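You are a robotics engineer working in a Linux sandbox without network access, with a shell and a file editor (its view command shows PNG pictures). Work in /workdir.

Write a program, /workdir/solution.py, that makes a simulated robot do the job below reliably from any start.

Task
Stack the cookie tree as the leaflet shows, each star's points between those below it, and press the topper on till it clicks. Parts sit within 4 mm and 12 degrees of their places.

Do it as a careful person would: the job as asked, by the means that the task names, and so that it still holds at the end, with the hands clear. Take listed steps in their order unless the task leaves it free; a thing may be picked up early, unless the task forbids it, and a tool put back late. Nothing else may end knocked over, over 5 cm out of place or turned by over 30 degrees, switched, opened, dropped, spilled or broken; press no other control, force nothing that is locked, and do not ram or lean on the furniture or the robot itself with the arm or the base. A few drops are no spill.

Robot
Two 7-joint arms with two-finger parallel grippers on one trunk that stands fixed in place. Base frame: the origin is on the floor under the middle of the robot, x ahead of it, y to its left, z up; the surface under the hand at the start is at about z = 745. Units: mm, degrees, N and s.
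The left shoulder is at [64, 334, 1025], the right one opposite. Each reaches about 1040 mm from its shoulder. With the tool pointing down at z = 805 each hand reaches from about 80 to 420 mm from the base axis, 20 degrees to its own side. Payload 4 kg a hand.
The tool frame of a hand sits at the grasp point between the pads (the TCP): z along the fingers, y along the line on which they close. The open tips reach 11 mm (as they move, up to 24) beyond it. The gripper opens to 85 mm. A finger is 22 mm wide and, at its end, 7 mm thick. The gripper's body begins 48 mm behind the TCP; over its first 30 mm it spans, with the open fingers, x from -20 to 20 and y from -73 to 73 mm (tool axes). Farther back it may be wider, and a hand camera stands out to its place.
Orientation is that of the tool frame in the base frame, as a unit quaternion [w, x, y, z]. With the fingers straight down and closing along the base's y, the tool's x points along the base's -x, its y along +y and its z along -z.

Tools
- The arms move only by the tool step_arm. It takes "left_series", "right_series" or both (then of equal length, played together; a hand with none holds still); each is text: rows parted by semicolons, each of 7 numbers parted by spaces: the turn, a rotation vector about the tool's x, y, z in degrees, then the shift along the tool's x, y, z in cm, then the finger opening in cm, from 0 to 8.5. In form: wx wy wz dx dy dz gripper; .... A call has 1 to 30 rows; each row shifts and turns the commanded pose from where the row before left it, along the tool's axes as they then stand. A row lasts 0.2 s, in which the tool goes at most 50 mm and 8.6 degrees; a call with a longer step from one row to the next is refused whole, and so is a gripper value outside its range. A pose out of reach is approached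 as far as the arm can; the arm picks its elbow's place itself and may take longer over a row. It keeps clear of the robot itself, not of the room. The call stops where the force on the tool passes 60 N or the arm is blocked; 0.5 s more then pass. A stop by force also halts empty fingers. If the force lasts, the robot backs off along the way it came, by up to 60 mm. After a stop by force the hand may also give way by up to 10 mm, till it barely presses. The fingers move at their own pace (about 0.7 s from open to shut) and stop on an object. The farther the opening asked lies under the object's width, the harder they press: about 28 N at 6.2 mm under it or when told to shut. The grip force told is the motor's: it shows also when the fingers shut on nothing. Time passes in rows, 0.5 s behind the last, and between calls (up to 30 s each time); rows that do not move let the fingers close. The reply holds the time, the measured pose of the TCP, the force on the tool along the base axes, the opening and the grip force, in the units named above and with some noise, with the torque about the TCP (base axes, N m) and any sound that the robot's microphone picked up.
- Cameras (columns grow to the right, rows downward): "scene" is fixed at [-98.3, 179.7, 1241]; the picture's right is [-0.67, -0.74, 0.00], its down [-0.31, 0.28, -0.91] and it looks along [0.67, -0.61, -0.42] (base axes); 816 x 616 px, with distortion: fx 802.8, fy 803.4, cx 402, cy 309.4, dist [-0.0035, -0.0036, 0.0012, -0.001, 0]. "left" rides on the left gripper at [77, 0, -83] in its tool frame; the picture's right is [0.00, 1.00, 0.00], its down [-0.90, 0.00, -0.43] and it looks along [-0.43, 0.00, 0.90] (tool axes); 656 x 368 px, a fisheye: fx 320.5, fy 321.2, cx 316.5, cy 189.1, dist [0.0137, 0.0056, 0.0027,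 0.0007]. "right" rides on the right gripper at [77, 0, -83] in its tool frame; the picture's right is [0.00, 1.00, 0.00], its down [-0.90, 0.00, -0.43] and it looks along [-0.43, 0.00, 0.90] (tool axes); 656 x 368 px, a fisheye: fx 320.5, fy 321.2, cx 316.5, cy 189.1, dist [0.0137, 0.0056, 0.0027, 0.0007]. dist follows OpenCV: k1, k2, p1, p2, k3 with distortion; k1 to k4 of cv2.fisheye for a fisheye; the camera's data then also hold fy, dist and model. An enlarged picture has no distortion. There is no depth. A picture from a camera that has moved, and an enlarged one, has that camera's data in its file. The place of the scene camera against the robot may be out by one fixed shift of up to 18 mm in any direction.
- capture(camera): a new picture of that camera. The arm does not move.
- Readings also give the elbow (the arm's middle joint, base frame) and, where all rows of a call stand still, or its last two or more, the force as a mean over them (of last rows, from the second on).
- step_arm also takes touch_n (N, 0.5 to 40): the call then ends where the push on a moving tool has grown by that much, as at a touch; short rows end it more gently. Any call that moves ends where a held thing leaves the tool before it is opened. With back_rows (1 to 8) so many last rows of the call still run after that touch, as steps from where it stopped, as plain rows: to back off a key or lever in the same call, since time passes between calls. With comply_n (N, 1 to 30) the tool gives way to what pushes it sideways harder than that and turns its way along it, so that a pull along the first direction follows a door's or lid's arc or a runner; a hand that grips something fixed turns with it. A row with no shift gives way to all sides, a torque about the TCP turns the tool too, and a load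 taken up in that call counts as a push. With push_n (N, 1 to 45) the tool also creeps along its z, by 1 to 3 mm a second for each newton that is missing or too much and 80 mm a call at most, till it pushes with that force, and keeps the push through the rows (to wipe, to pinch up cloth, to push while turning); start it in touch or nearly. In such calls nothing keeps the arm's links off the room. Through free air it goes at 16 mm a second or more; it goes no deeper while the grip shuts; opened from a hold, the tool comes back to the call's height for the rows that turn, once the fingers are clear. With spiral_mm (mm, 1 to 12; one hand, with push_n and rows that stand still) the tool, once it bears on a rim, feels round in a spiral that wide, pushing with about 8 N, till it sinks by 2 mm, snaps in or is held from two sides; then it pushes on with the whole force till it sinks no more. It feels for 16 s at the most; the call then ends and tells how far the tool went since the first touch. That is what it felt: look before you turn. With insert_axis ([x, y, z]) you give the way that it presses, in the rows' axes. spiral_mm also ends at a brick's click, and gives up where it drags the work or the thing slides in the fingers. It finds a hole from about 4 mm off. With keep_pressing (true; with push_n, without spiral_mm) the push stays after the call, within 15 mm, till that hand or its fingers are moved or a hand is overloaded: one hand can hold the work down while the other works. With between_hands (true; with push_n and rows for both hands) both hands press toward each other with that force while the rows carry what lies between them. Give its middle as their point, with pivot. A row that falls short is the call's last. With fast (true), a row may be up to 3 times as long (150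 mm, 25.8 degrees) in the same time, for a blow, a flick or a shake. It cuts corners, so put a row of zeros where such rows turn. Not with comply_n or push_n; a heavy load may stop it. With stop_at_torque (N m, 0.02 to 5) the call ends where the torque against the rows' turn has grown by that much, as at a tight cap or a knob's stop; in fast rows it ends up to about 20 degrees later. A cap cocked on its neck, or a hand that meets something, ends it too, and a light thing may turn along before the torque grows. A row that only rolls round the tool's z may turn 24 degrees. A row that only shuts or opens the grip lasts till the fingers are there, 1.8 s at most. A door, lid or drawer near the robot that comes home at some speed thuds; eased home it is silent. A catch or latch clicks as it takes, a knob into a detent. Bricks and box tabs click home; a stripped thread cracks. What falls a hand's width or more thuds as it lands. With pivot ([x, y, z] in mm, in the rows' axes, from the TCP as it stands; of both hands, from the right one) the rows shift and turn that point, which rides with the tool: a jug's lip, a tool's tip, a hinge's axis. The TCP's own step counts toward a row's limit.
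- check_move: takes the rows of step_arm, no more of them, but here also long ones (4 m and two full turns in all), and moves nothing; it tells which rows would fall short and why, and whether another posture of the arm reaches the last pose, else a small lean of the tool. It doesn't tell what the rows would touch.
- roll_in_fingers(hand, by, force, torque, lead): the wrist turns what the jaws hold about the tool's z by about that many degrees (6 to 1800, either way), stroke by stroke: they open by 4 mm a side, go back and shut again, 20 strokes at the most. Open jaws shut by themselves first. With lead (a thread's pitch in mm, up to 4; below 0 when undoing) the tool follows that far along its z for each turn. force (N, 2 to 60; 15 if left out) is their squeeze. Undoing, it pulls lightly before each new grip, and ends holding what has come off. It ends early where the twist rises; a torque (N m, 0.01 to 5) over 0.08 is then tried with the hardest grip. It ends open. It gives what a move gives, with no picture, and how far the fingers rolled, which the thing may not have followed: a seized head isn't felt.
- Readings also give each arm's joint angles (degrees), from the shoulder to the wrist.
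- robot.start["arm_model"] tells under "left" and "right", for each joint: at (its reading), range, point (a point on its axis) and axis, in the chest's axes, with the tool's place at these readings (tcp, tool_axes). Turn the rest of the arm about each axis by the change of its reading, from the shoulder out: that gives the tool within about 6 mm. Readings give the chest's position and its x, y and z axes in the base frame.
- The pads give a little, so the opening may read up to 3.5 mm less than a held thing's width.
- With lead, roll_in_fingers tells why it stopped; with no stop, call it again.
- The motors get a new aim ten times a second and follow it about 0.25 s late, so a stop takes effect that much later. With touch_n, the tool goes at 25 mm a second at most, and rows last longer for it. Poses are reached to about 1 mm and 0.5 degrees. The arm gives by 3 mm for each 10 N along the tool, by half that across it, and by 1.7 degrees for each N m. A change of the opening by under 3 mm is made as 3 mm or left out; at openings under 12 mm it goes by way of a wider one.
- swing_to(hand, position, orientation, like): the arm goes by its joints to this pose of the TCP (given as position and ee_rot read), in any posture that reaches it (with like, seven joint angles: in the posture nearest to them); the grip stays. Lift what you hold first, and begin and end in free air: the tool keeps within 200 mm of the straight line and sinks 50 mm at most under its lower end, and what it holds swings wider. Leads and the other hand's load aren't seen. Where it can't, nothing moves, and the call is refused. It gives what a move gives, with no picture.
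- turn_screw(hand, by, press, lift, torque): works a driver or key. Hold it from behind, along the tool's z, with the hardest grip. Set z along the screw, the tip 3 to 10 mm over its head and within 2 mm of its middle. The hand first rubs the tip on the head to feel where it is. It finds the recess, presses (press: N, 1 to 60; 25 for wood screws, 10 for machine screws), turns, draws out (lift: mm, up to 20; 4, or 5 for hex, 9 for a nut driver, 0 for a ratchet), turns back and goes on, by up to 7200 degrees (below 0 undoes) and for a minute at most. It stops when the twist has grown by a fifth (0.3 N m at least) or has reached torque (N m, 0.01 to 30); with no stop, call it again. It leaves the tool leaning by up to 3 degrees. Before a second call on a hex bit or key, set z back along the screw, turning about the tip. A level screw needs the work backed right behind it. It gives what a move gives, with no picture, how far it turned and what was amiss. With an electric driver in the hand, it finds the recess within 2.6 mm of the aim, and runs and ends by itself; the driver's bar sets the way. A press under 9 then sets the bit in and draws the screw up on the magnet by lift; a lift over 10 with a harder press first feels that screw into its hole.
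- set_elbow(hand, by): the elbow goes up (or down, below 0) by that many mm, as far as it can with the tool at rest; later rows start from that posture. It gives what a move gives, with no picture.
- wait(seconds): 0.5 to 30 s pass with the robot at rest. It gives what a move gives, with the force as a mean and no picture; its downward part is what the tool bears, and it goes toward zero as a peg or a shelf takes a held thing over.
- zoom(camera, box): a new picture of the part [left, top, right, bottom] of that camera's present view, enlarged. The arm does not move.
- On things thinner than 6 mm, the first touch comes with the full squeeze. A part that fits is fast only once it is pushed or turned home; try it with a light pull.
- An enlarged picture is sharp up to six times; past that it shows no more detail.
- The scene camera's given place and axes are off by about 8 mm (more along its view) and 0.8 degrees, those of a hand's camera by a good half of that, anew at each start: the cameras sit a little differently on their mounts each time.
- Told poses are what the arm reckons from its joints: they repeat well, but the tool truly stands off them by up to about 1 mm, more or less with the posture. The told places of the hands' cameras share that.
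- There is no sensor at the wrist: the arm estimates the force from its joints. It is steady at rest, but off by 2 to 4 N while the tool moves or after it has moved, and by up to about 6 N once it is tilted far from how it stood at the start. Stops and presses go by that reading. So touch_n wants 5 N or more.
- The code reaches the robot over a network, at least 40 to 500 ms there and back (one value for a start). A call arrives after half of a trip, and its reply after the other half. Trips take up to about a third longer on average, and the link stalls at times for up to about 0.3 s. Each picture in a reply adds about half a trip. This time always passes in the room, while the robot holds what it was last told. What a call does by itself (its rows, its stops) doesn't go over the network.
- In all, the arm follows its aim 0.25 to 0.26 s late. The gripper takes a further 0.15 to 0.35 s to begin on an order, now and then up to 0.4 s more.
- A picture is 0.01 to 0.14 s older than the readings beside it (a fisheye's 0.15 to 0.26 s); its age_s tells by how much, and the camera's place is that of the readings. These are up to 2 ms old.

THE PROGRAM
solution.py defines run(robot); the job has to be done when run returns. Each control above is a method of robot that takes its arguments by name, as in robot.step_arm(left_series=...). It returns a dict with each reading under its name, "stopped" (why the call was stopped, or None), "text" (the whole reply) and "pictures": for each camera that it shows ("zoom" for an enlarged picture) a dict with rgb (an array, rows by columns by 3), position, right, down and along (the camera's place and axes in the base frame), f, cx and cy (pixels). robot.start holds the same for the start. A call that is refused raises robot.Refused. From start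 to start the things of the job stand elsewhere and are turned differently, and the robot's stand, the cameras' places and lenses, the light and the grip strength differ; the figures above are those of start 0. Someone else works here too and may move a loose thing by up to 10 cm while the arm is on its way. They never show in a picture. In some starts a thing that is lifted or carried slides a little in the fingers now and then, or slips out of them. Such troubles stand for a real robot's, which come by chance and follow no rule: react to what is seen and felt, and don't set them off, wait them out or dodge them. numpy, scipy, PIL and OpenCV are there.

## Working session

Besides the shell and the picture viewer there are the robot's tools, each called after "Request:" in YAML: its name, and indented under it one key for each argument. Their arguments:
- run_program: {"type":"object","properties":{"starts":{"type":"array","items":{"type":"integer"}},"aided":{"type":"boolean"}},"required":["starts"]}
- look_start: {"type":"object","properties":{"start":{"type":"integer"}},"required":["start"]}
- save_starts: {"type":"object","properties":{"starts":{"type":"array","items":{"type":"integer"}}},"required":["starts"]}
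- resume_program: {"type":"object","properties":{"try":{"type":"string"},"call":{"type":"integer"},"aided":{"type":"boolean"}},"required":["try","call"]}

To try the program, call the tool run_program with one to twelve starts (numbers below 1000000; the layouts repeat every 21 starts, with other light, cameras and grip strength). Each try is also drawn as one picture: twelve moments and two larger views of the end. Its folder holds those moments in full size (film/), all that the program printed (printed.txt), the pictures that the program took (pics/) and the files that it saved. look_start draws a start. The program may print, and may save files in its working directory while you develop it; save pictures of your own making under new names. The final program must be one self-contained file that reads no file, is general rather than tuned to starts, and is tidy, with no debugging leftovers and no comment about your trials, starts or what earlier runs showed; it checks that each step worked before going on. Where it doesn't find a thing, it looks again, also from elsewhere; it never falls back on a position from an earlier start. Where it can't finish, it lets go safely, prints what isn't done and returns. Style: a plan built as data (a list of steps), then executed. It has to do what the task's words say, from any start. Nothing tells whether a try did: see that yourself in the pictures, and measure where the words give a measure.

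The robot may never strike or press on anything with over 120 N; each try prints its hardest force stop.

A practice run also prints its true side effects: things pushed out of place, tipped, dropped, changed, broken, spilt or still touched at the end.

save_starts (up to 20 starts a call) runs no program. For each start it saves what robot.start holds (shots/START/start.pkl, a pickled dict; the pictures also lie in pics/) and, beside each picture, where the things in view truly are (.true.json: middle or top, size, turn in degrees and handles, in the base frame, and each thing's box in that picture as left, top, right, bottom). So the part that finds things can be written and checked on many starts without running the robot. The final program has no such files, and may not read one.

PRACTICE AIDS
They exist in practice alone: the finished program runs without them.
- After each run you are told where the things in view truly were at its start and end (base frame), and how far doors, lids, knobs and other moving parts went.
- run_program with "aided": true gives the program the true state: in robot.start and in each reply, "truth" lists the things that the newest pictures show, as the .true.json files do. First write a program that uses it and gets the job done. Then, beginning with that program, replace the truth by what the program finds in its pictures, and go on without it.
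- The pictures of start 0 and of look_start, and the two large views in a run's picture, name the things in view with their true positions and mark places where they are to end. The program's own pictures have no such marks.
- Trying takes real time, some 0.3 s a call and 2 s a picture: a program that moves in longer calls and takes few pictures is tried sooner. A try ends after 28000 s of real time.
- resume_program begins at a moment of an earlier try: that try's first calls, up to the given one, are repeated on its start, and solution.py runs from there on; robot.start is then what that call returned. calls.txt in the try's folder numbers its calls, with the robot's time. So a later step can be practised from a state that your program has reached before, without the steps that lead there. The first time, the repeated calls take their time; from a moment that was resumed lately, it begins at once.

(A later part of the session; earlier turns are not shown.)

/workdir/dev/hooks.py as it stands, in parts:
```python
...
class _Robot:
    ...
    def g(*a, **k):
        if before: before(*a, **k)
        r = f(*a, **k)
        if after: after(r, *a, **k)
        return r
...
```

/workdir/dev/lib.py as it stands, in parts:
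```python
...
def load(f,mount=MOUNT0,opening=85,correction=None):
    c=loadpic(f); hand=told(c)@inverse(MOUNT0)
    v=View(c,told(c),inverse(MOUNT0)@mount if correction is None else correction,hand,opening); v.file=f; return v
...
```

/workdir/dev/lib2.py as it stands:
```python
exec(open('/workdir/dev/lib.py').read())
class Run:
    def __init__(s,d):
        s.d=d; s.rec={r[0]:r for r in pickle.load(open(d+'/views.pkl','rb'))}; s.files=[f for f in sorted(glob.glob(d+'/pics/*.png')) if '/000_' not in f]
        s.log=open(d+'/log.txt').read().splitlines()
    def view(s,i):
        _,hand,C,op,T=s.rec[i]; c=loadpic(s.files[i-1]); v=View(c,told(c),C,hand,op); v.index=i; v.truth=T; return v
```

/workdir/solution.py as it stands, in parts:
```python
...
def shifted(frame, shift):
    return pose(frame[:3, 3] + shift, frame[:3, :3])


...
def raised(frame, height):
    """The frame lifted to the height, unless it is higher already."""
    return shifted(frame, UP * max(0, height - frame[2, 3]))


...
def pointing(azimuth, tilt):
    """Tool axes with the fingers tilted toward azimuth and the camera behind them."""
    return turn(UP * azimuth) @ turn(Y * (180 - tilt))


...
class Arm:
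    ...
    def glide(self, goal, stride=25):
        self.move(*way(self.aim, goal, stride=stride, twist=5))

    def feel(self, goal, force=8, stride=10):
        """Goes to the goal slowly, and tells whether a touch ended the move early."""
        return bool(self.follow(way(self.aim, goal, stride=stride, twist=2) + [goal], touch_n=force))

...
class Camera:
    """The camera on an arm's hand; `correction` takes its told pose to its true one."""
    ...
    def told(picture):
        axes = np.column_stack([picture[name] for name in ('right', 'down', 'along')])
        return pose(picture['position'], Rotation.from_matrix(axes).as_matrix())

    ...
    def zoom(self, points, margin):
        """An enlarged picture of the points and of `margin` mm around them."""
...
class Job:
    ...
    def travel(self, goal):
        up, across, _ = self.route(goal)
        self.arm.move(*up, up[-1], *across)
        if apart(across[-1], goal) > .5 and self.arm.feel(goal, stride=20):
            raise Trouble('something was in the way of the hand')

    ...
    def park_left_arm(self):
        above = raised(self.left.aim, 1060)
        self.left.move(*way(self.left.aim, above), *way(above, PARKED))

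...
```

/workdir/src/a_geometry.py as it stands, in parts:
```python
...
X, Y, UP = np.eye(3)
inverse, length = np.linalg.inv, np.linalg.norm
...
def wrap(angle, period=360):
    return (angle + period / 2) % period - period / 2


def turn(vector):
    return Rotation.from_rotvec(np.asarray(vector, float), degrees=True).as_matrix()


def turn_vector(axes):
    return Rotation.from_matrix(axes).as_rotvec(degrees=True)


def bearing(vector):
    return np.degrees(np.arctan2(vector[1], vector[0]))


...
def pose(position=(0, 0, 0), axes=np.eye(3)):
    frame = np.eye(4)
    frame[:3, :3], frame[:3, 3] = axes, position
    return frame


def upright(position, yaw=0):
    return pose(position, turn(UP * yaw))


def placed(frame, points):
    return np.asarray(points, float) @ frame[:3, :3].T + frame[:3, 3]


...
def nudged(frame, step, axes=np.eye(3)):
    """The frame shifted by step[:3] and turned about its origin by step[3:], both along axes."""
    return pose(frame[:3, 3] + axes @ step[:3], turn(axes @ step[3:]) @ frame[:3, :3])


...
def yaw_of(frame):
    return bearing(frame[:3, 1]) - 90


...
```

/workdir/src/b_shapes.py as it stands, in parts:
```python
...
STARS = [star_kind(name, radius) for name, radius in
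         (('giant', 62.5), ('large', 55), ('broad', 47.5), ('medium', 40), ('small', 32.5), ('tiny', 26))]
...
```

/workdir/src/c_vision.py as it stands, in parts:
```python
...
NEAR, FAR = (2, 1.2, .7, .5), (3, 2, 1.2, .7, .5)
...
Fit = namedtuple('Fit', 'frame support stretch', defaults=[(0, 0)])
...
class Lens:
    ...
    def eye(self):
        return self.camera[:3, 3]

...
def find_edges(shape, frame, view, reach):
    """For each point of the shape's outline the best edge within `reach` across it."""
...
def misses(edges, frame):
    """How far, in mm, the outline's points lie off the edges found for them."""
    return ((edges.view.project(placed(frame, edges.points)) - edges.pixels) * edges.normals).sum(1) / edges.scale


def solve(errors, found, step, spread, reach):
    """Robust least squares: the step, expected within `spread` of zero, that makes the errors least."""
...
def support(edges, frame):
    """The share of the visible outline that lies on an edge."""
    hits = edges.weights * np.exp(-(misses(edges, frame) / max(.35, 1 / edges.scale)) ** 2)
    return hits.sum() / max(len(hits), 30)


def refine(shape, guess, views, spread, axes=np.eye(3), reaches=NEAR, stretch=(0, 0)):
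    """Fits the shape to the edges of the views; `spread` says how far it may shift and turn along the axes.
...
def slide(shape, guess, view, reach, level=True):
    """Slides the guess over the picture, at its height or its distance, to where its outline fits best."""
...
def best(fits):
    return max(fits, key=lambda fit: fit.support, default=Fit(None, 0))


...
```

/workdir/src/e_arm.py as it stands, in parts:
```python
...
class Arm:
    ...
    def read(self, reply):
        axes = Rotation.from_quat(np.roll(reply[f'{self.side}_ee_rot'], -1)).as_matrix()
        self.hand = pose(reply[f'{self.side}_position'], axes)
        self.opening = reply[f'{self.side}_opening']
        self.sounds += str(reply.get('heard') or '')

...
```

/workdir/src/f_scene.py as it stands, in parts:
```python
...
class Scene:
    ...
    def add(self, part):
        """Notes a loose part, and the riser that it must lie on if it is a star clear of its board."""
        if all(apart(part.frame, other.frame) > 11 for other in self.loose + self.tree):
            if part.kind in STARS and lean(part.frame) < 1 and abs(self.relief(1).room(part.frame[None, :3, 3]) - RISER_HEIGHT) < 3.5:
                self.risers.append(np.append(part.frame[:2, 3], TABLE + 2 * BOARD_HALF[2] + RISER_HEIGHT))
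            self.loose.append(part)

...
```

View /tmp/s.png

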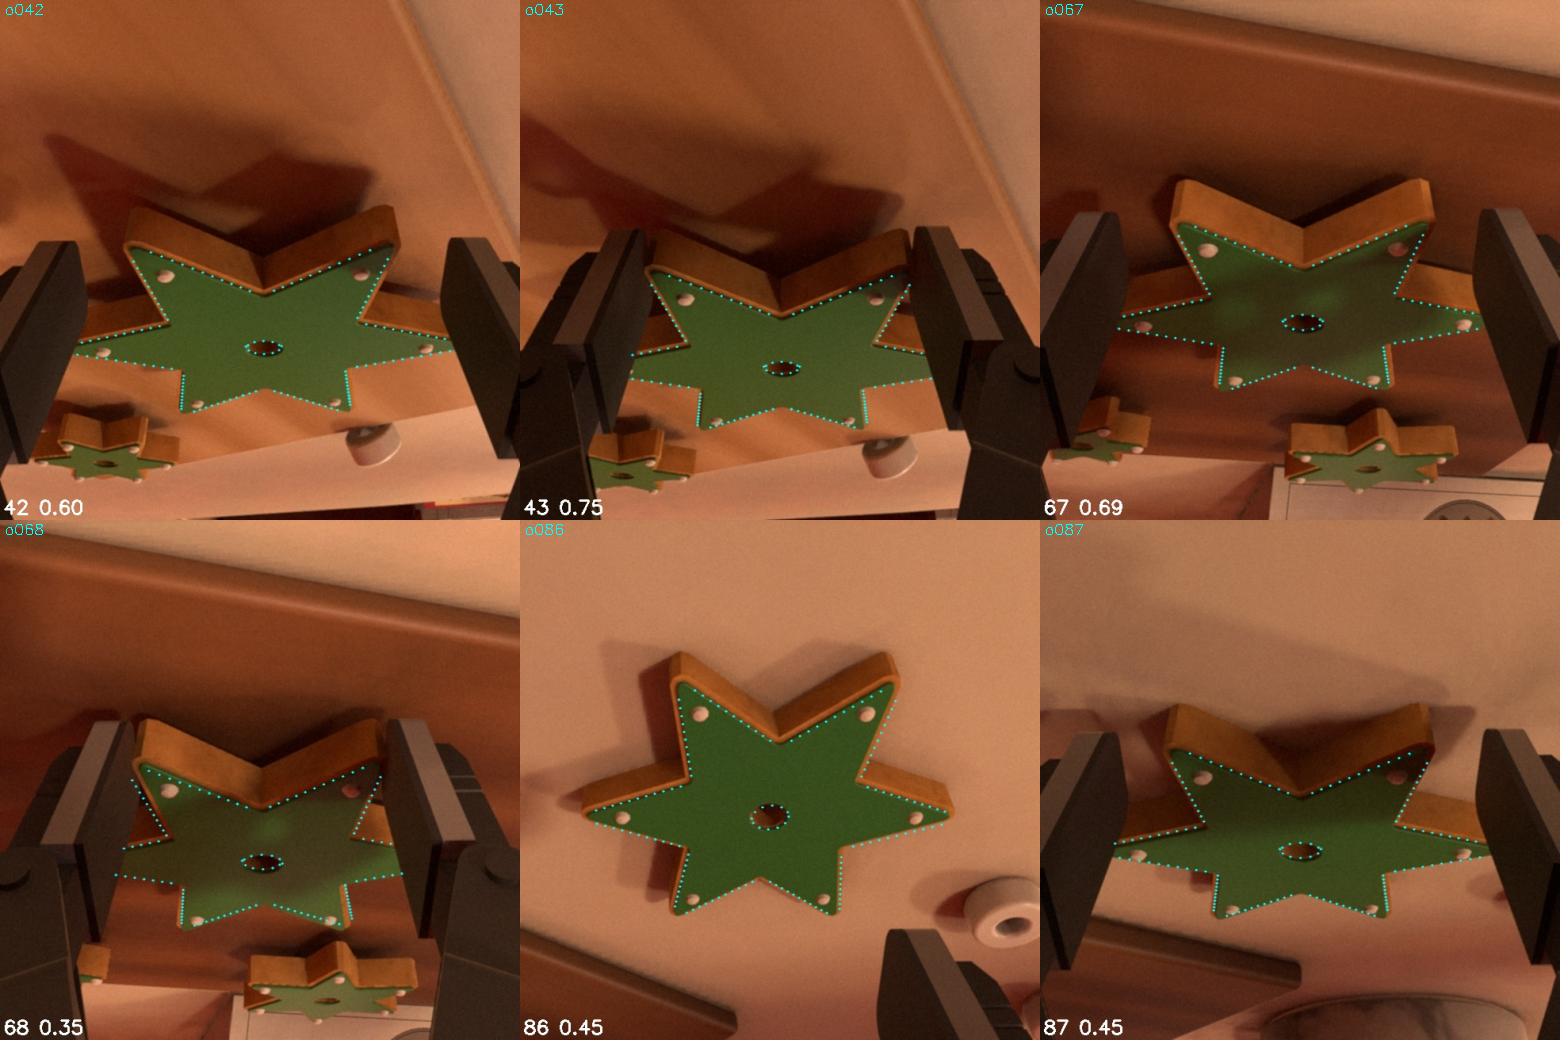

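```bash
cd /workdir && cat > dev/t24.py <<'EOF'
exec(open('/workdir/dev/lib2.py').read())
R=Run('runs/016_start51')
L=STARS[1]
def multi(shape,frame,v,axis_yaw,zs=.01):
    out=[]
    for w in (0,-2,-4,-6,-8):
        f=refine(shape,slide(shape,frame,v,6).frame,[v],[2,2,zs,.01,.01,3,2,3],turn(UP*axis_yaw),FAR,(0,w))
        out.append(f)
    return best(out),[round(o.support,2) for o in out]
for i,fr in ((66,upright((571.5,-730.4,761),-16.7)),(67,upright((571.5,-730.4,761),-16.7)),(68,upright((571.5,-730.4,761),-16.7)),(86,upright((399,-663,745),6.2)),(87,upright((399,-663,745),6.2))):
    v=R.view(i)
    for ay in ((0,) if i<80 else (0,60,120)):
        f,s=multi(L.shape,fr,v,yaw_of(v.hand)+ay)
        print(i,ay,round(yaw_of(v.hand),1),s,np.array(f.stretch),f.frame[:3,3],round(yaw_of(f.frame),2))
G=STARS[0]
for i,fr in ((41,upright((478,-217,761),47.8)),(42,upright((478,-217,761),47.8)),(43,upright((478,-217,761),47.8)),(53,upright((562.5,-485.3,767),30.6))):
    v=R.view(i)
    f,s=multi(G.shape,fr,v,yaw_of(v.hand))
    print(i,round(yaw_of(v.hand),1),s,np.array(f.stretch),f.frame[:3,3],round(yaw_of(f.frame),2))
EOF
python3 dev/t24.py
```

```text
66 0 13.1 [np.float64(0.82), np.float64(0.82), np.float64(0.82), np.float64(0.82), np.float64(0.82)] [-0.32  0.46] [ 571.59 -730.71  761.  ] -16.95
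67 0 13.1 [np.float64(0.84), np.float64(0.84), np.float64(0.84), np.float64(0.84), np.float64(0.84)] [-0.09  0.42] [ 572.09 -729.99  761.  ] -16.9
68 0 13.2 [np.float64(0.79), np.float64(0.79), np.float64(0.79), np.float64(0.79), np.float64(0.79)] [ 3.52 -9.04] [ 571.64 -730.34  761.  ] -16.73
86 0 36.4 [np.float64(0.76), np.float64(0.76), np.float64(0.76), np.float64(0.75), np.float64(0.75)] [-0.42 -2.54] [ 398.18 -663.66  745.  ] 6.19
86 60 36.4 [np.float64(0.69), np.float64(0.69), np.float64(0.68), np.float64(0.68), np.float64(0.67)] [-2.63  2.07] [ 398.35 -663.6   745.  ] 6.22
86 120 36.4 [np.float64(0.67), np.float64(0.68), np.float64(0.68), np.float64(0.68), np.float64(0.68)] [-2.68  0.13] [ 398.38 -663.49  745.  ] 6.48
87 0 36.5 [np.float64(0.79), np.float64(0.78), np.float64(0.78), np.float64(0.78), np.float64(0.77)] [-0.83 -1.75] [ 398.22 -662.86  745.  ] 6.2
87 60 36.5 [np.float64(0.8), np.float64(0.8), np.float64(0.79), np.float64(0.79), np.float64(0.78)] [-2.55  1.85] [ 398.51 -662.7   745.  ] 6.44
87 120 36.5 [np.float64(0.7), np.float64(0.7), np.float64(0.69), np.float64(0.68), np.float64(0.67)] [-2.12  0.5 ] [ 398.28 -662.85  745.  ] 6.03
41 77.7 [np.float64(0.73), np.float64(0.72), np.float64(0.72), np.float64(0.71), np.float64(0.71)] [0.02 0.36] [ 478.4  -216.64  761.  ] 47.75
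42 77.7 [np.float64(0.76), np.float64(0.76), np.float64(0.75), np.float64(0.75), np.float64(0.74)] [-0.49  0.71] [ 477.89 -216.4   761.  ] 47.8
43 77.8 [np.float64(0.8), np.float64(0.79), np.float64(0.79), np.float64(0.78), np.float64(0.78)] [ 0.07 -3.8 ] [ 478.11 -216.23  761.  ] 47.66
53 60.7 [np.float64(0.63), np.float64(0.62), np.float64(0.62), np.float64(0.62), np.float64(0.61)] [-0.37 -1.68] [ 562.11 -485.86  767.  ] 30.65
```

```bash
cd /workdir && cat > dev/t25.py <<'EOF'
exec(open('/workdir/dev/lib2.py').read())
import re
def refine2(shape, guess, views, spread, axes=np.eye(3), reaches=NEAR, strain=(0,0,0)):
    def moved(step):
        frame=nudged(guess, step[:6], axes); a,b,c=np.add(strain, step[6:] if len(step)>6 else 0)/100
        return frame, frame@pose(axes=np.eye(3)+[[a,c,0],[c,b,0],[0,0,0]]), 100*np.array([a,b,c])
    def errors(step):
        drawn = moved(step)[1]
        return np.concatenate([misses(edges, drawn) for edges in found])
    step = np.zeros(len(spread))
    for reach in reaches:
        layers = [shape, *shape.marks] if reach < 2 else [shape]
        found = [find_edges(layer, moved(step)[1], view, reach) for layer in layers for view in views]
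        step = solve(errors, found, step, spread, reach)
    frame, drawn, strain = moved(step)
    return Fit(frame, np.mean([support(edges, drawn) for edges in found[:len(views)]]), strain)
if __name__=='__main__':
  for d in sorted(glob.glob('runs/01[456]_*')):
    if not os.path.exists(d+'/views.pkl'): continue
    R=Run(d); cur=None
    for l in R.log:
        m=re.search(r'put on part \d+, the (\w+) star',l)
        if m: cur=[k for k in STARS if k.name.startswith(m.group(1))][0]
        if 'the mint' in l and '=====' in l: cur=None
        m=re.search(r'follow_up \[(\d+), (\d+)\] \S+ \[(.*?)\] y(\S+) .*\] y(\S+) t',l)
        if m and cur:
            i=int(m.group(2))+1; p=np.array(m.group(3).split(),float); yaw=float(m.group(4)); ty=float(m.group(5))
            if i not in R.rec: continue
            v=R.view(i); op=R.rec[i][3]
            hy=yaw_of(v.hand); own=hy-30+wrap(yaw-hy+30,60)
            # frame whose own x is the true body x
            by=ty+wrap(yaw-ty,60) if abs(wrap(yaw-ty,60))<10 else ty+30+wrap(yaw-ty-30,60)-30
            fr=upright(p,yaw+round((ty-yaw)/60)*60)
            f=refine2(cur.shape,fr,[v],[2,2,.01,.01,.01,3,4,4,4],reaches=(4,)+FAR)
            a,b,c=f.stretch; w,V=np.linalg.eigh([[a,c],[c,b]])
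            print(d[5:],i,cur.name,'op',op,'exp %.1f'%(100*(op/(cur.radius+2.6)-1)),'closing rel body %.0f'%((hy+90-ty)%180),'own rel body %.0f'%wrap(yaw_of(fr)-ty),'sup %.2f'%f.support,f.stretch,'eig',w,'dir %.0f'%(bearing(V[:,0])%180),(f.frame-fr)[:3,3])
EOF
python3 dev/t25.py
```

```text
016_start42 61 giant star op 63.6 exp -2.3 closing rel body 120 own rel body 0 sup 0.90 [-0.64 -2.02  1.24] eig [-2.75  0.1 ] dir 120 [-0.35  0.95 -0.  ]
016_start42 115 large star op 56.4 exp -2.1 closing rel body 0 own rel body 0 sup 0.84 [-2.41  2.93  0.31] eig [-2.43  2.95] dir 177 [ 0.31 -0.19  0.  ]
016_start42 139 broad star op 48.8 exp -2.6 closing rel body 0 own rel body 0 sup 0.76 [-2.03  0.41  0.02] eig [-2.03  0.41] dir 180 [ 0.11 -0.07 -0.  ]
016_start42 163 medium star op 41.6 exp -2.3 closing rel body 0 own rel body 0 sup 0.86 [-2.19  0.81  0.03] eig [-2.19  0.81] dir 180 [ 0.62 -0.1  -0.  ]
016_start42 186 small star op 34.4 exp -2.0 closing rel body 0 own rel body 0 sup 0.87 [-2.52  0.16  0.03] eig [-2.52  0.16] dir 179 [ 0.03  0.38 -0.  ]
016_start42 208 tiny star op 28.1 exp -1.7 closing rel body 120 own rel body 0 sup 0.92 [ 0.48 -0.93  1.03] eig [-1.48  1.02] dir 118 [ 0.77 -0.46  0.  ]
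016_start42 224 tiny star op 28.1 exp -1.7 closing rel body 120 own rel body 0 sup 0.86 [ 0.28 -1.37  0.65] eig [-1.6   0.51] dir 109 [0.37 0.44 0.  ]
016_start42 240 tiny star op 28.1 exp -1.7 closing rel body 121 own rel body 0 sup 0.87 [-0.81 -2.3   0.73] eig [-2.6  -0.52] dir 112 [ 0.25 -0.24 -0.  ]
016_start42 274 tiny star op 28.1 exp -1.7 closing rel body 120 own rel body 0 sup 0.87 [-0.34 -1.29  1.02] eig [-1.95  0.31] dir 123 [ 0.56  0.28 -0.  ]
016_start42 290 tiny star op 28.1 exp -1.7 closing rel body 121 own rel body 1 sup 0.86 [-0.57 -2.34  0.62] eig [-2.53 -0.38] dir 107 [ 0.19 -0.41 -0.  ]
016_start51 43 giant star op 62.4 exp -4.1 closing rel body 60 own rel body -0 sup 0.80 [-1.12 -2.57 -1.85] eig [-3.83  0.14] dir 56 [-0.01  0.27 -0.  ]
016_start51 68 large star op 54.8 exp -4.9 closing rel body 0 own rel body 0 sup 0.82 [-5.58  3.8   0.33] eig [-5.59  3.81] dir 178 [ 0.4  -0.06  0.  ]
```

```bash
cd /workdir && cat > dev/t26.py <<'EOF'
exec(open('/workdir/dev/lib2.py').read())
import re
for d in ('runs/016_start42','runs/016_start51'):
    R=Run(d); last=None; out=[]
    for l in R.log:
        m=re.search(r'\. step_arm (\d+) (\{.*?\})? \[(.*?)\] F',l)
        if m: last=(np.array(m.group(3).split(','),float),m.group(1),m.group(2)); continue
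        m=re.search(r'(follow_up \[(?:\d+, )?(\d+)\])|(hold (\d+))|(gauge (\d+))|(locate \w+ \[\d+, (\d+)\])',l)
        if m:
            i=int(m.group(2) or m.group(4) or m.group(6) or m.group(8))
            c=json.load(open(R.files[i-1][:-4]+'.json'))
            out.append((i,m.group(0)[:6],last[1],last[2],R.rec[i][1][:3,3]-last[0],c.get('age_s')))
    for o in out[10:50]: print(*o)
    print(np.std([o[4] for o in out],0))
EOF
python3 dev/t26.py
```

```text
16 locate 5 None [ 0.63  0.33 -0.33] 0.231
18 locate 5 None [ 0.22 -0.11 -0.11] 0.219
18 locate 5 None [ 0.22 -0.11 -0.11] 0.219
18 locate 5 None [ 0.22 -0.11 -0.11] 0.219
18 locate 5 None [ 0.22 -0.11 -0.11] 0.219
20 locate 5 None [ 0.45  0.07 -0.21] 0.228
20 locate 5 None [ 0.45  0.07 -0.21] 0.228
20 locate 5 None [ 0.45  0.07 -0.21] 0.228
22 locate 5 None [ 0.03  0.05 -0.22] 0.231
22 locate 5 None [ 0.03  0.05 -0.22] 0.231
24 locate 5 None [ 0.48  0.07 -0.19] 0.232
26 locate 5 None [ 0.31  0.18 -0.48] 0.233
28 locate 5 None [0.14 0.08 0.11] 0.239
30 locate 5 None [-0.05  0.03  0.04] 0.218
32 locate 5 None [ 0.15  0.02 -0.24] 0.236
34 locate 5 None [ 0.01  0.31 -0.13] 0.226
36 locate 5 None [0.44 0.4  0.28] 0.222
38 locate 5 None [ 0.3  -0.04 -0.06] 0.219
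40 locate 5 None [ 0.27 -0.09  0.25] 0.248
42 locate 5 None [ 0.05 -0.1  -0.12] 0.235
44 locate 5 None [0.04 0.16 0.03] 0.23
46 locate 5 None [-0.1  -0.21  0.06] 0.238
54 locate 5 None [0.96 0.24 0.34] 0.221
56 locate 5 None [ 0.28  0.44 -0.19] 0.25
58 locate 5 None [ 0.   -0.46  0.07] 0.221
59 follow 6 {'touch_n': 8} [ 0.38 -0.26  0.05] 0.226
60 follow 9 {'touch_n': 6} [ 0.29 -0.15 -0.05] 0.233
61 gauge  1 None [ 0.08  0.1  -0.07] 0.245
62 hold 6 4 None [ 0.35 -0.04  0.  ] 0.234
64 locate 6 None [ 0.78 -0.27 -0.14] 0.246
65 hold 6 6 None [ 0.86 -0.26 -0.32] 0.244
66 hold 6 3 None [0.51 0.48 0.2 ] 0.24
67 hold 6 6 {'touch_n': 6} [ 0.79 -0.06  0.52] 0.234
68 hold 6 13 {'touch_n': 6} [ 0.26 -0.04  0.21] 0.235
69 hold 6 13 {'touch_n': 6} [0.29 0.34 0.32] 0.227
70 hold 7 13 {'touch_n': 6} [0.27 0.15 0.42] 0.231
72 follow 7 {'touch_n': 8} [0.12 0.5  0.02] 0.221
73 follow 9 {'touch_n': 6} [0.42 0.43 0.06] 0.231
74 gauge  1 None [0.2  0.67 0.26] 0.234
75 hold 7 4 None [ 0.23  0.47 -0.09] 0.227
[0.27 0.26 0.22]
16 locate 5 None [ 0.01 -0.02 -0.03] 0.215
18 locate 5 None [-0.18 -0.17 -0.51] 0.199
18 locate 5 None [-0.18 -0.17 -0.51] 0.199
18 locate 5 None [-0.18 -0.17 -0.51] 0.199
18 locate 5 None [-0.18 -0.17 -0.51] 0.199
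20 locate 5 None [ 0.45 -0.59  0.68] 0.195
20 locate 5 None [ 0.45 -0.59  0.68] 0.195
20 locate 5 None [ 0.45 -0.59  0.68] 0.195
22 locate 5 None [-0.15  0.18 -0.21] 0.208
22 locate 5 None [-0.15  0.18 -0.21] 0.208
24 locate 5 None [-0.42 -0.22 -0.12] 0.218
26 locate 5 None [ 0.15  0.28 -0.26] 0.215
28 locate 5 None [ 0.08 -0.22  0.26] 0.215
30 locate 5 None [-0.37  0.29 -0.27] 0.208
32 locate 5 None [0.01 0.62 0.24] 0.221
34 locate 5 None [-0.01  0.04  0.44] 0.215
36 locate 5 None [-0.16  0.11 -0.16] 0.204
38 locate 5 None [-0.19  0.07 -0.45] 0.218
40 locate 5 None [0.2  0.24 0.23] 0.224
41 follow 6 {'touch_n': 8} [-0.08  0.16  0.13] 0.211
42 follow 9 {'touch_n': 6} [-0.06  0.2   0.14] 0.211
43 gauge  1 None [0.01 0.12 0.22] 0.207
44 hold 4 4 None [ 0.19  0.26 -0.08] 0.211
46 locate 6 None [ 0.31  0.52 -0.36] 0.207
47 hold 4 6 None [ 0.4   0.51 -0.34] 0.221
48 hold 4 4 None [0.16 0.54 0.09] 0.204
49 hold 4 6 {'touch_n': 6} [0.07 0.09 0.07] 0.21
50 hold 5 13 {'touch_n': 6} [0.07 0.31 0.04] 0.224
51 hold 5 13 {'touch_n': 6} [-0.18  0.32  0.01] 0.22
52 hold 5 13 {'touch_n': 6} [-0.01  0.27  0.02] 0.204
54 follow 7 {'touch_n': 8} [ 0.32 -0.21  0.13] 0.203
55 follow 9 {'touch_n': 6} [ 0.45 -0.01  0.08] 0.197
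56 hold 5 4 None [ 0.12 -0.09 -0.1 ] 0.223
58 locate 6 None [0.55 0.04 0.08] 0.203
59 hold 5 6 None [ 0.64  0.05 -0.01] 0.2
60 hold 6 4 None [0.43 0.5  0.25] 0.213
61 hold 6 6 {'touch_n': 6} [0.24 0.58 0.16] 0.216
62 hold 6 12 {'touch_n': 6} [0.42 0.38 0.12] 0.203
63 hold 6 12 {'touch_n': 6} [0.2  0.28 0.09] 0.206
64 hold 6 12 {'touch_n': 6} [ 0.31  0.39 -0.05] 0.223
[0.25 0.26 0.28]
```

```bash
cd /workdir && cat > dev/exp_settle.py <<'EOF'
def run(robot):
    import pickle
    job=Job(robot); arm=job.arm; out=[]
    job.park_left_arm()
    base=pose((480,-760,900),pointing(60,20))
    job.travel(raised(base,1020)); arm.glide(base)
    box=[230,100,400,270]
    for k,(shift,how) in enumerate([((0,70,0),'travel'),((0,-70,0),'travel'),((0,0,-60),'feel'),((0,0,20),'glide'),((8,0,0),'home'),((-40,20,40),'glide')]):
        goal=shifted(arm.aim,np.array(shift,float))
        {'travel':job.travel,'feel':lambda g:arm.feel(g,force=6),'glide':arm.glide,'home':arm.home_in}[how](goal)
        rec=[('hand',arm.hand,goal)]
        for w in (0,0,0,.5,2):
            if w:
                r=robot.wait(seconds=w); arm.read(r); rec.append(('hand',arm.hand,r['time_s']))
            p=robot.zoom(camera='right',box=box)['pictures']['zoom']
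            rec.append(('pic',Camera.told(p),p['f'],p['rgb']))
        out.append((how,shift,rec))
    pickle.dump(out,open('settle.pkl','wb'))
EOF
cat src/*.py dev/exp_settle.py > solution.py
```

```text
(no output)
```

Request:
run_program:
  starts: [51]
  aided: true

```text
start 51: the program ran to its end; ended at 55 s after 51 calls; force stops 0; side effects: none; picture: runs/017_start51/film.png
truly, at the start (base frame, mm): marble cookie stand middle [563.0, -485.0, 832.0], turned -89.0 degrees; giant star cookie middle [478.0, -217.0, 766.0], turned -72.0 degrees; ring mint middle [390.0, -566.0, 751.0], turned 1.0 degrees; large star cookie middle [572.0, -730.0, 766.0], turned -77.0 degrees; ring mint middle [418.0, -494.0, 751.0], turned -171.0 degrees; broad star cookie middle [611.0, -232.0, 766.0], turned -46.0 degrees; ring mint middle [456.0, -80.0, 758.0], turned -95.0 degrees; medium star cookie middle [694.0, -675.0, 766.0], turned -51.0 degrees; ring mint middle [718.0, -583.0, 757.0], turned -22.0 degrees; small star cookie middle [569.0, -125.0, 766.0], turned -20.0 degrees; ring mint middle [701.0, -453.0, 751.0], turned -160.0 degrees; tiny star cookie middle [687.0, -790.0, 766.0], turned -25.0 degrees; ring mint middle [555.0, -936.0, 751.0], turned -84.0 degrees; gold sugar topper middle [532.0, -840.0, 781.0], turned -90.0 degrees; pale cooling board middle [532.0, -205.0, 753.0], turned -72.0 degrees; dark cooling board middle [627.0, -725.0, 753.0], turned -90.0 degrees
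truly, at the end (base frame, mm): marble cookie stand middle [563.0, -485.0, 832.0], turned -89.0 degrees; giant star cookie middle [478.0, -217.0, 766.0], turned -72.0 degrees; ring mint middle [390.0, -566.0, 751.0], turned 1.0 degrees; large star cookie middle [572.0, -730.0, 766.0], turned -77.0 degrees; ring mint middle [418.0, -494.0, 751.0], turned -171.0 degrees; broad star cookie middle [611.0, -232.0, 766.0], turned -46.0 degrees; ring mint middle [456.0, -80.0, 758.0], turned -95.0 degrees; medium star cookie middle [694.0, -675.0, 766.0], turned -51.0 degrees; ring mint middle [718.0, -583.0, 757.0], turned -22.0 degrees; small star cookie middle [569.0, -125.0, 766.0], turned -20.0 degrees; ring mint middle [701.0, -453.0, 751.0], turned -160.0 degrees; tiny star cookie middle [687.0, -790.0, 766.0], turned -25.0 degrees; ring mint middle [555.0, -936.0, 751.0], turned -84.0 degrees; gold sugar topper middle [532.0, -840.0, 781.0], turned -90.0 degrees; dark cooling board middle [627.0, -725.0, 753.0], turned -90.0 degrees
```

```bash
cd /workdir && cat > dev/t27.py <<'EOF'
exec(open('/workdir/dev/lib2.py').read())
out=pickle.load(open('runs/017_start51/settle.pkl','rb'))
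for how,shift,rec in out:
    print(how,shift)
    pics=[r for r in rec if r[0]=='pic']; hands=[r for r in rec if r[0]=='hand']
    print('  hand-goal',[(h[1][:3,3]-hands[0][2][:3,3]) for h in hands], turn_vector(hands[0][1][:3,:3]@hands[-1][1][:3,:3].T))
    ref=pics[-1]; g=lambda p: cv2.GaussianBlur(p[3].mean(2).astype(np.float32),(0,0),1.5)
    for p in pics[:-1]:
        W=np.eye(2,3,dtype=np.float32)
        try: _,W=cv2.findTransformECC(g(ref),g(p),W,cv2.MOTION_TRANSLATION,(3,60,1e-6))
        except Exception as e: pass
        d=inverse(ref[1])@p[1]
        print('   told',d[:3,3],turn_vector(d[:3,:3]),'told shift at 200mm',placed(d,[0,0,200])[:2],'image shift mm@200',-W[:,2]/p[2]*200)
EOF
python3 dev/t27.py
```

```text
travel (0, 70, 0)
  hand-goal [array([-0.38,  0.55,  0.68]), array([-0.57,  0.35,  0.18]), array([-0.57,  0.35,  0.18])] [-0.2  -0.11 -0.03]
   told [ 0.05  0.13 -0.01] [ 0.02 -0.02 -0.01] told shift at 200mm [-0.02  0.07] image shift mm@200 [-0.2   0.24]
   told [-0.09  0.04  0.04] [ 0.01 -0.01 -0.01] told shift at 200mm [-0.12  0.02] image shift mm@200 [-0.06  0.02]
   told [-0.09 -0.04  0.11] [-0.  0.  0.] told shift at 200mm [-0.07 -0.03] image shift mm@200 [-0.03  0.  ]
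   told [ 0. -0.  0.] [ 0. -0.  0.] told shift at 200mm [-0.01 -0.01] image shift mm@200 [-0.01 -0.  ]
travel (0, -70, 0)
  hand-goal [array([ 0.02,  0.11, -0.09]), array([ 0.02,  0.21, -0.29]), array([ 0.02,  0.21, -0.29])] [0. 0. 0.]
   told [-0.14  0.19 -0.24] [ 0.   -0.01 -0.02] told shift at 200mm [-0.16  0.18] image shift mm@200 [0.01 0.16]
   told [-0.05 -0.06 -0.06] [-0. -0. -0.] told shift at 200mm [-0.07 -0.06] image shift mm@200 [-0.07  0.03]
   told [ 0.  0. -0.] [ 0. -0.  0.] told shift at 200mm [-0.01 -0.  ] image shift mm@200 [ 0.02 -0.03]
   told [ 0.  0. -0.] [-0.  0. -0.] told shift at 200mm [0. 0.] image shift mm@200 [ 0. -0.]
feel (0, 0, -60)
  hand-goal [array([ 0.31,  0.28, -0.17]), array([ 0.31,  0.28, -0.17]), array([ 0.41,  0.28, -0.17])] [0. 0. 0.]
   told [ 0.   -0.07  0.07] [-0.01  0.    0.  ] told shift at 200mm [ 0.01 -0.05] image shift mm@200 [ 0.07 -0.06]
   told [0. 0. 0.] [-0.  0.  0.] told shift at 200mm [0.01 0.01] image shift mm@200 [ 0.05 -0.04]
   told [-0.    0.07 -0.07] [ 0. -0. -0.] told shift at 200mm [-0.01  0.07] image shift mm@200 [-0.01  0.02]
   told [0. 0. 0.] [0. 0. 0.] told shift at 200mm [-0. -0.] image shift mm@200 [-0.01  0.  ]
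glide (0, 0, 20)
  hand-goal [array([0.24, 0.61, 0.27]), array([ 0.34,  0.51, -0.03]), array([ 0.34,  0.51, -0.03])] [0. 0. 0.]
   told [-0.    0.14 -0.14] [ 0.01 -0.   -0.  ] told shift at 200mm [-0.01  0.12] image shift mm@200 [0.03 0.11]
   told [-0.    0.07 -0.07] [-0.    0.01 -0.  ] told shift at 200mm [0.02 0.08] image shift mm@200 [-0.03  0.09]
   told [ 0.   -0.07  0.07] [-0.    0.01  0.01] told shift at 200mm [ 0.03 -0.07] image shift mm@200 [0. 0.]
   told [-0.    0.07 -0.07] [-0.  0. -0.] told shift at 200mm [0.01 0.07] image shift mm@200 [-0.02  0.02]
home (8, 0, 0)
  hand-goal [array([ 0.48,  0.26, -0.5 ]), array([ 0.48,  0.16, -0.4 ]), array([ 0.38,  0.06, -0.4 ])] [0. 0. 0.]
   told [ 0.05 -0.01  0.13] [-0.    0.01  0.01] told shift at 200mm [0.09 0.  ] image shift mm@200 [ 0.04 -0.03]
   told [ 0. -0.  0.] [0. 0. 0.] told shift at 200mm [ 0.01 -0.  ] image shift mm@200 [ 0.05 -0.09]
   told [ 0. -0.  0.] [ 0. -0. -0.] told shift at 200mm [-0.   -0.01] image shift mm@200 [ 0.02 -0.03]
   told [ 0. -0.  0.] [ 0. -0. -0.] told shift at 200mm [ 0. -0.] image shift mm@200 [ 0.01 -0.04]
glide (-40, 20, 40)
  hand-goal [array([-0.7,  0.1,  0.5]), array([-0.6,  0. ,  0.2]), array([-0.6,  0. ,  0.2])] [0. 0. 0.]
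   told [ 0.14  0.1  -0.04] [ 0.   -0.01  0.  ] told shift at 200mm [0.11 0.09] image shift mm@200 [-0.07  0.14]
   told [ 0.  0. -0.] [ 0. -0.  0.] told shift at 200mm [ 0. -0.] image shift mm@200 [0.04 0.03]
   told [ 0.   -0.07  0.07] [-0.    0.01  0.01] told shift at 200mm [ 0.03 -0.06] image shift mm@200 [ 0.03 -0.02]
   told [ 0.  0. -0.] [-0. -0. -0.] told shift at 200mm [-0.01  0.  ] image shift mm@200 [-0.01  0.  ]
```

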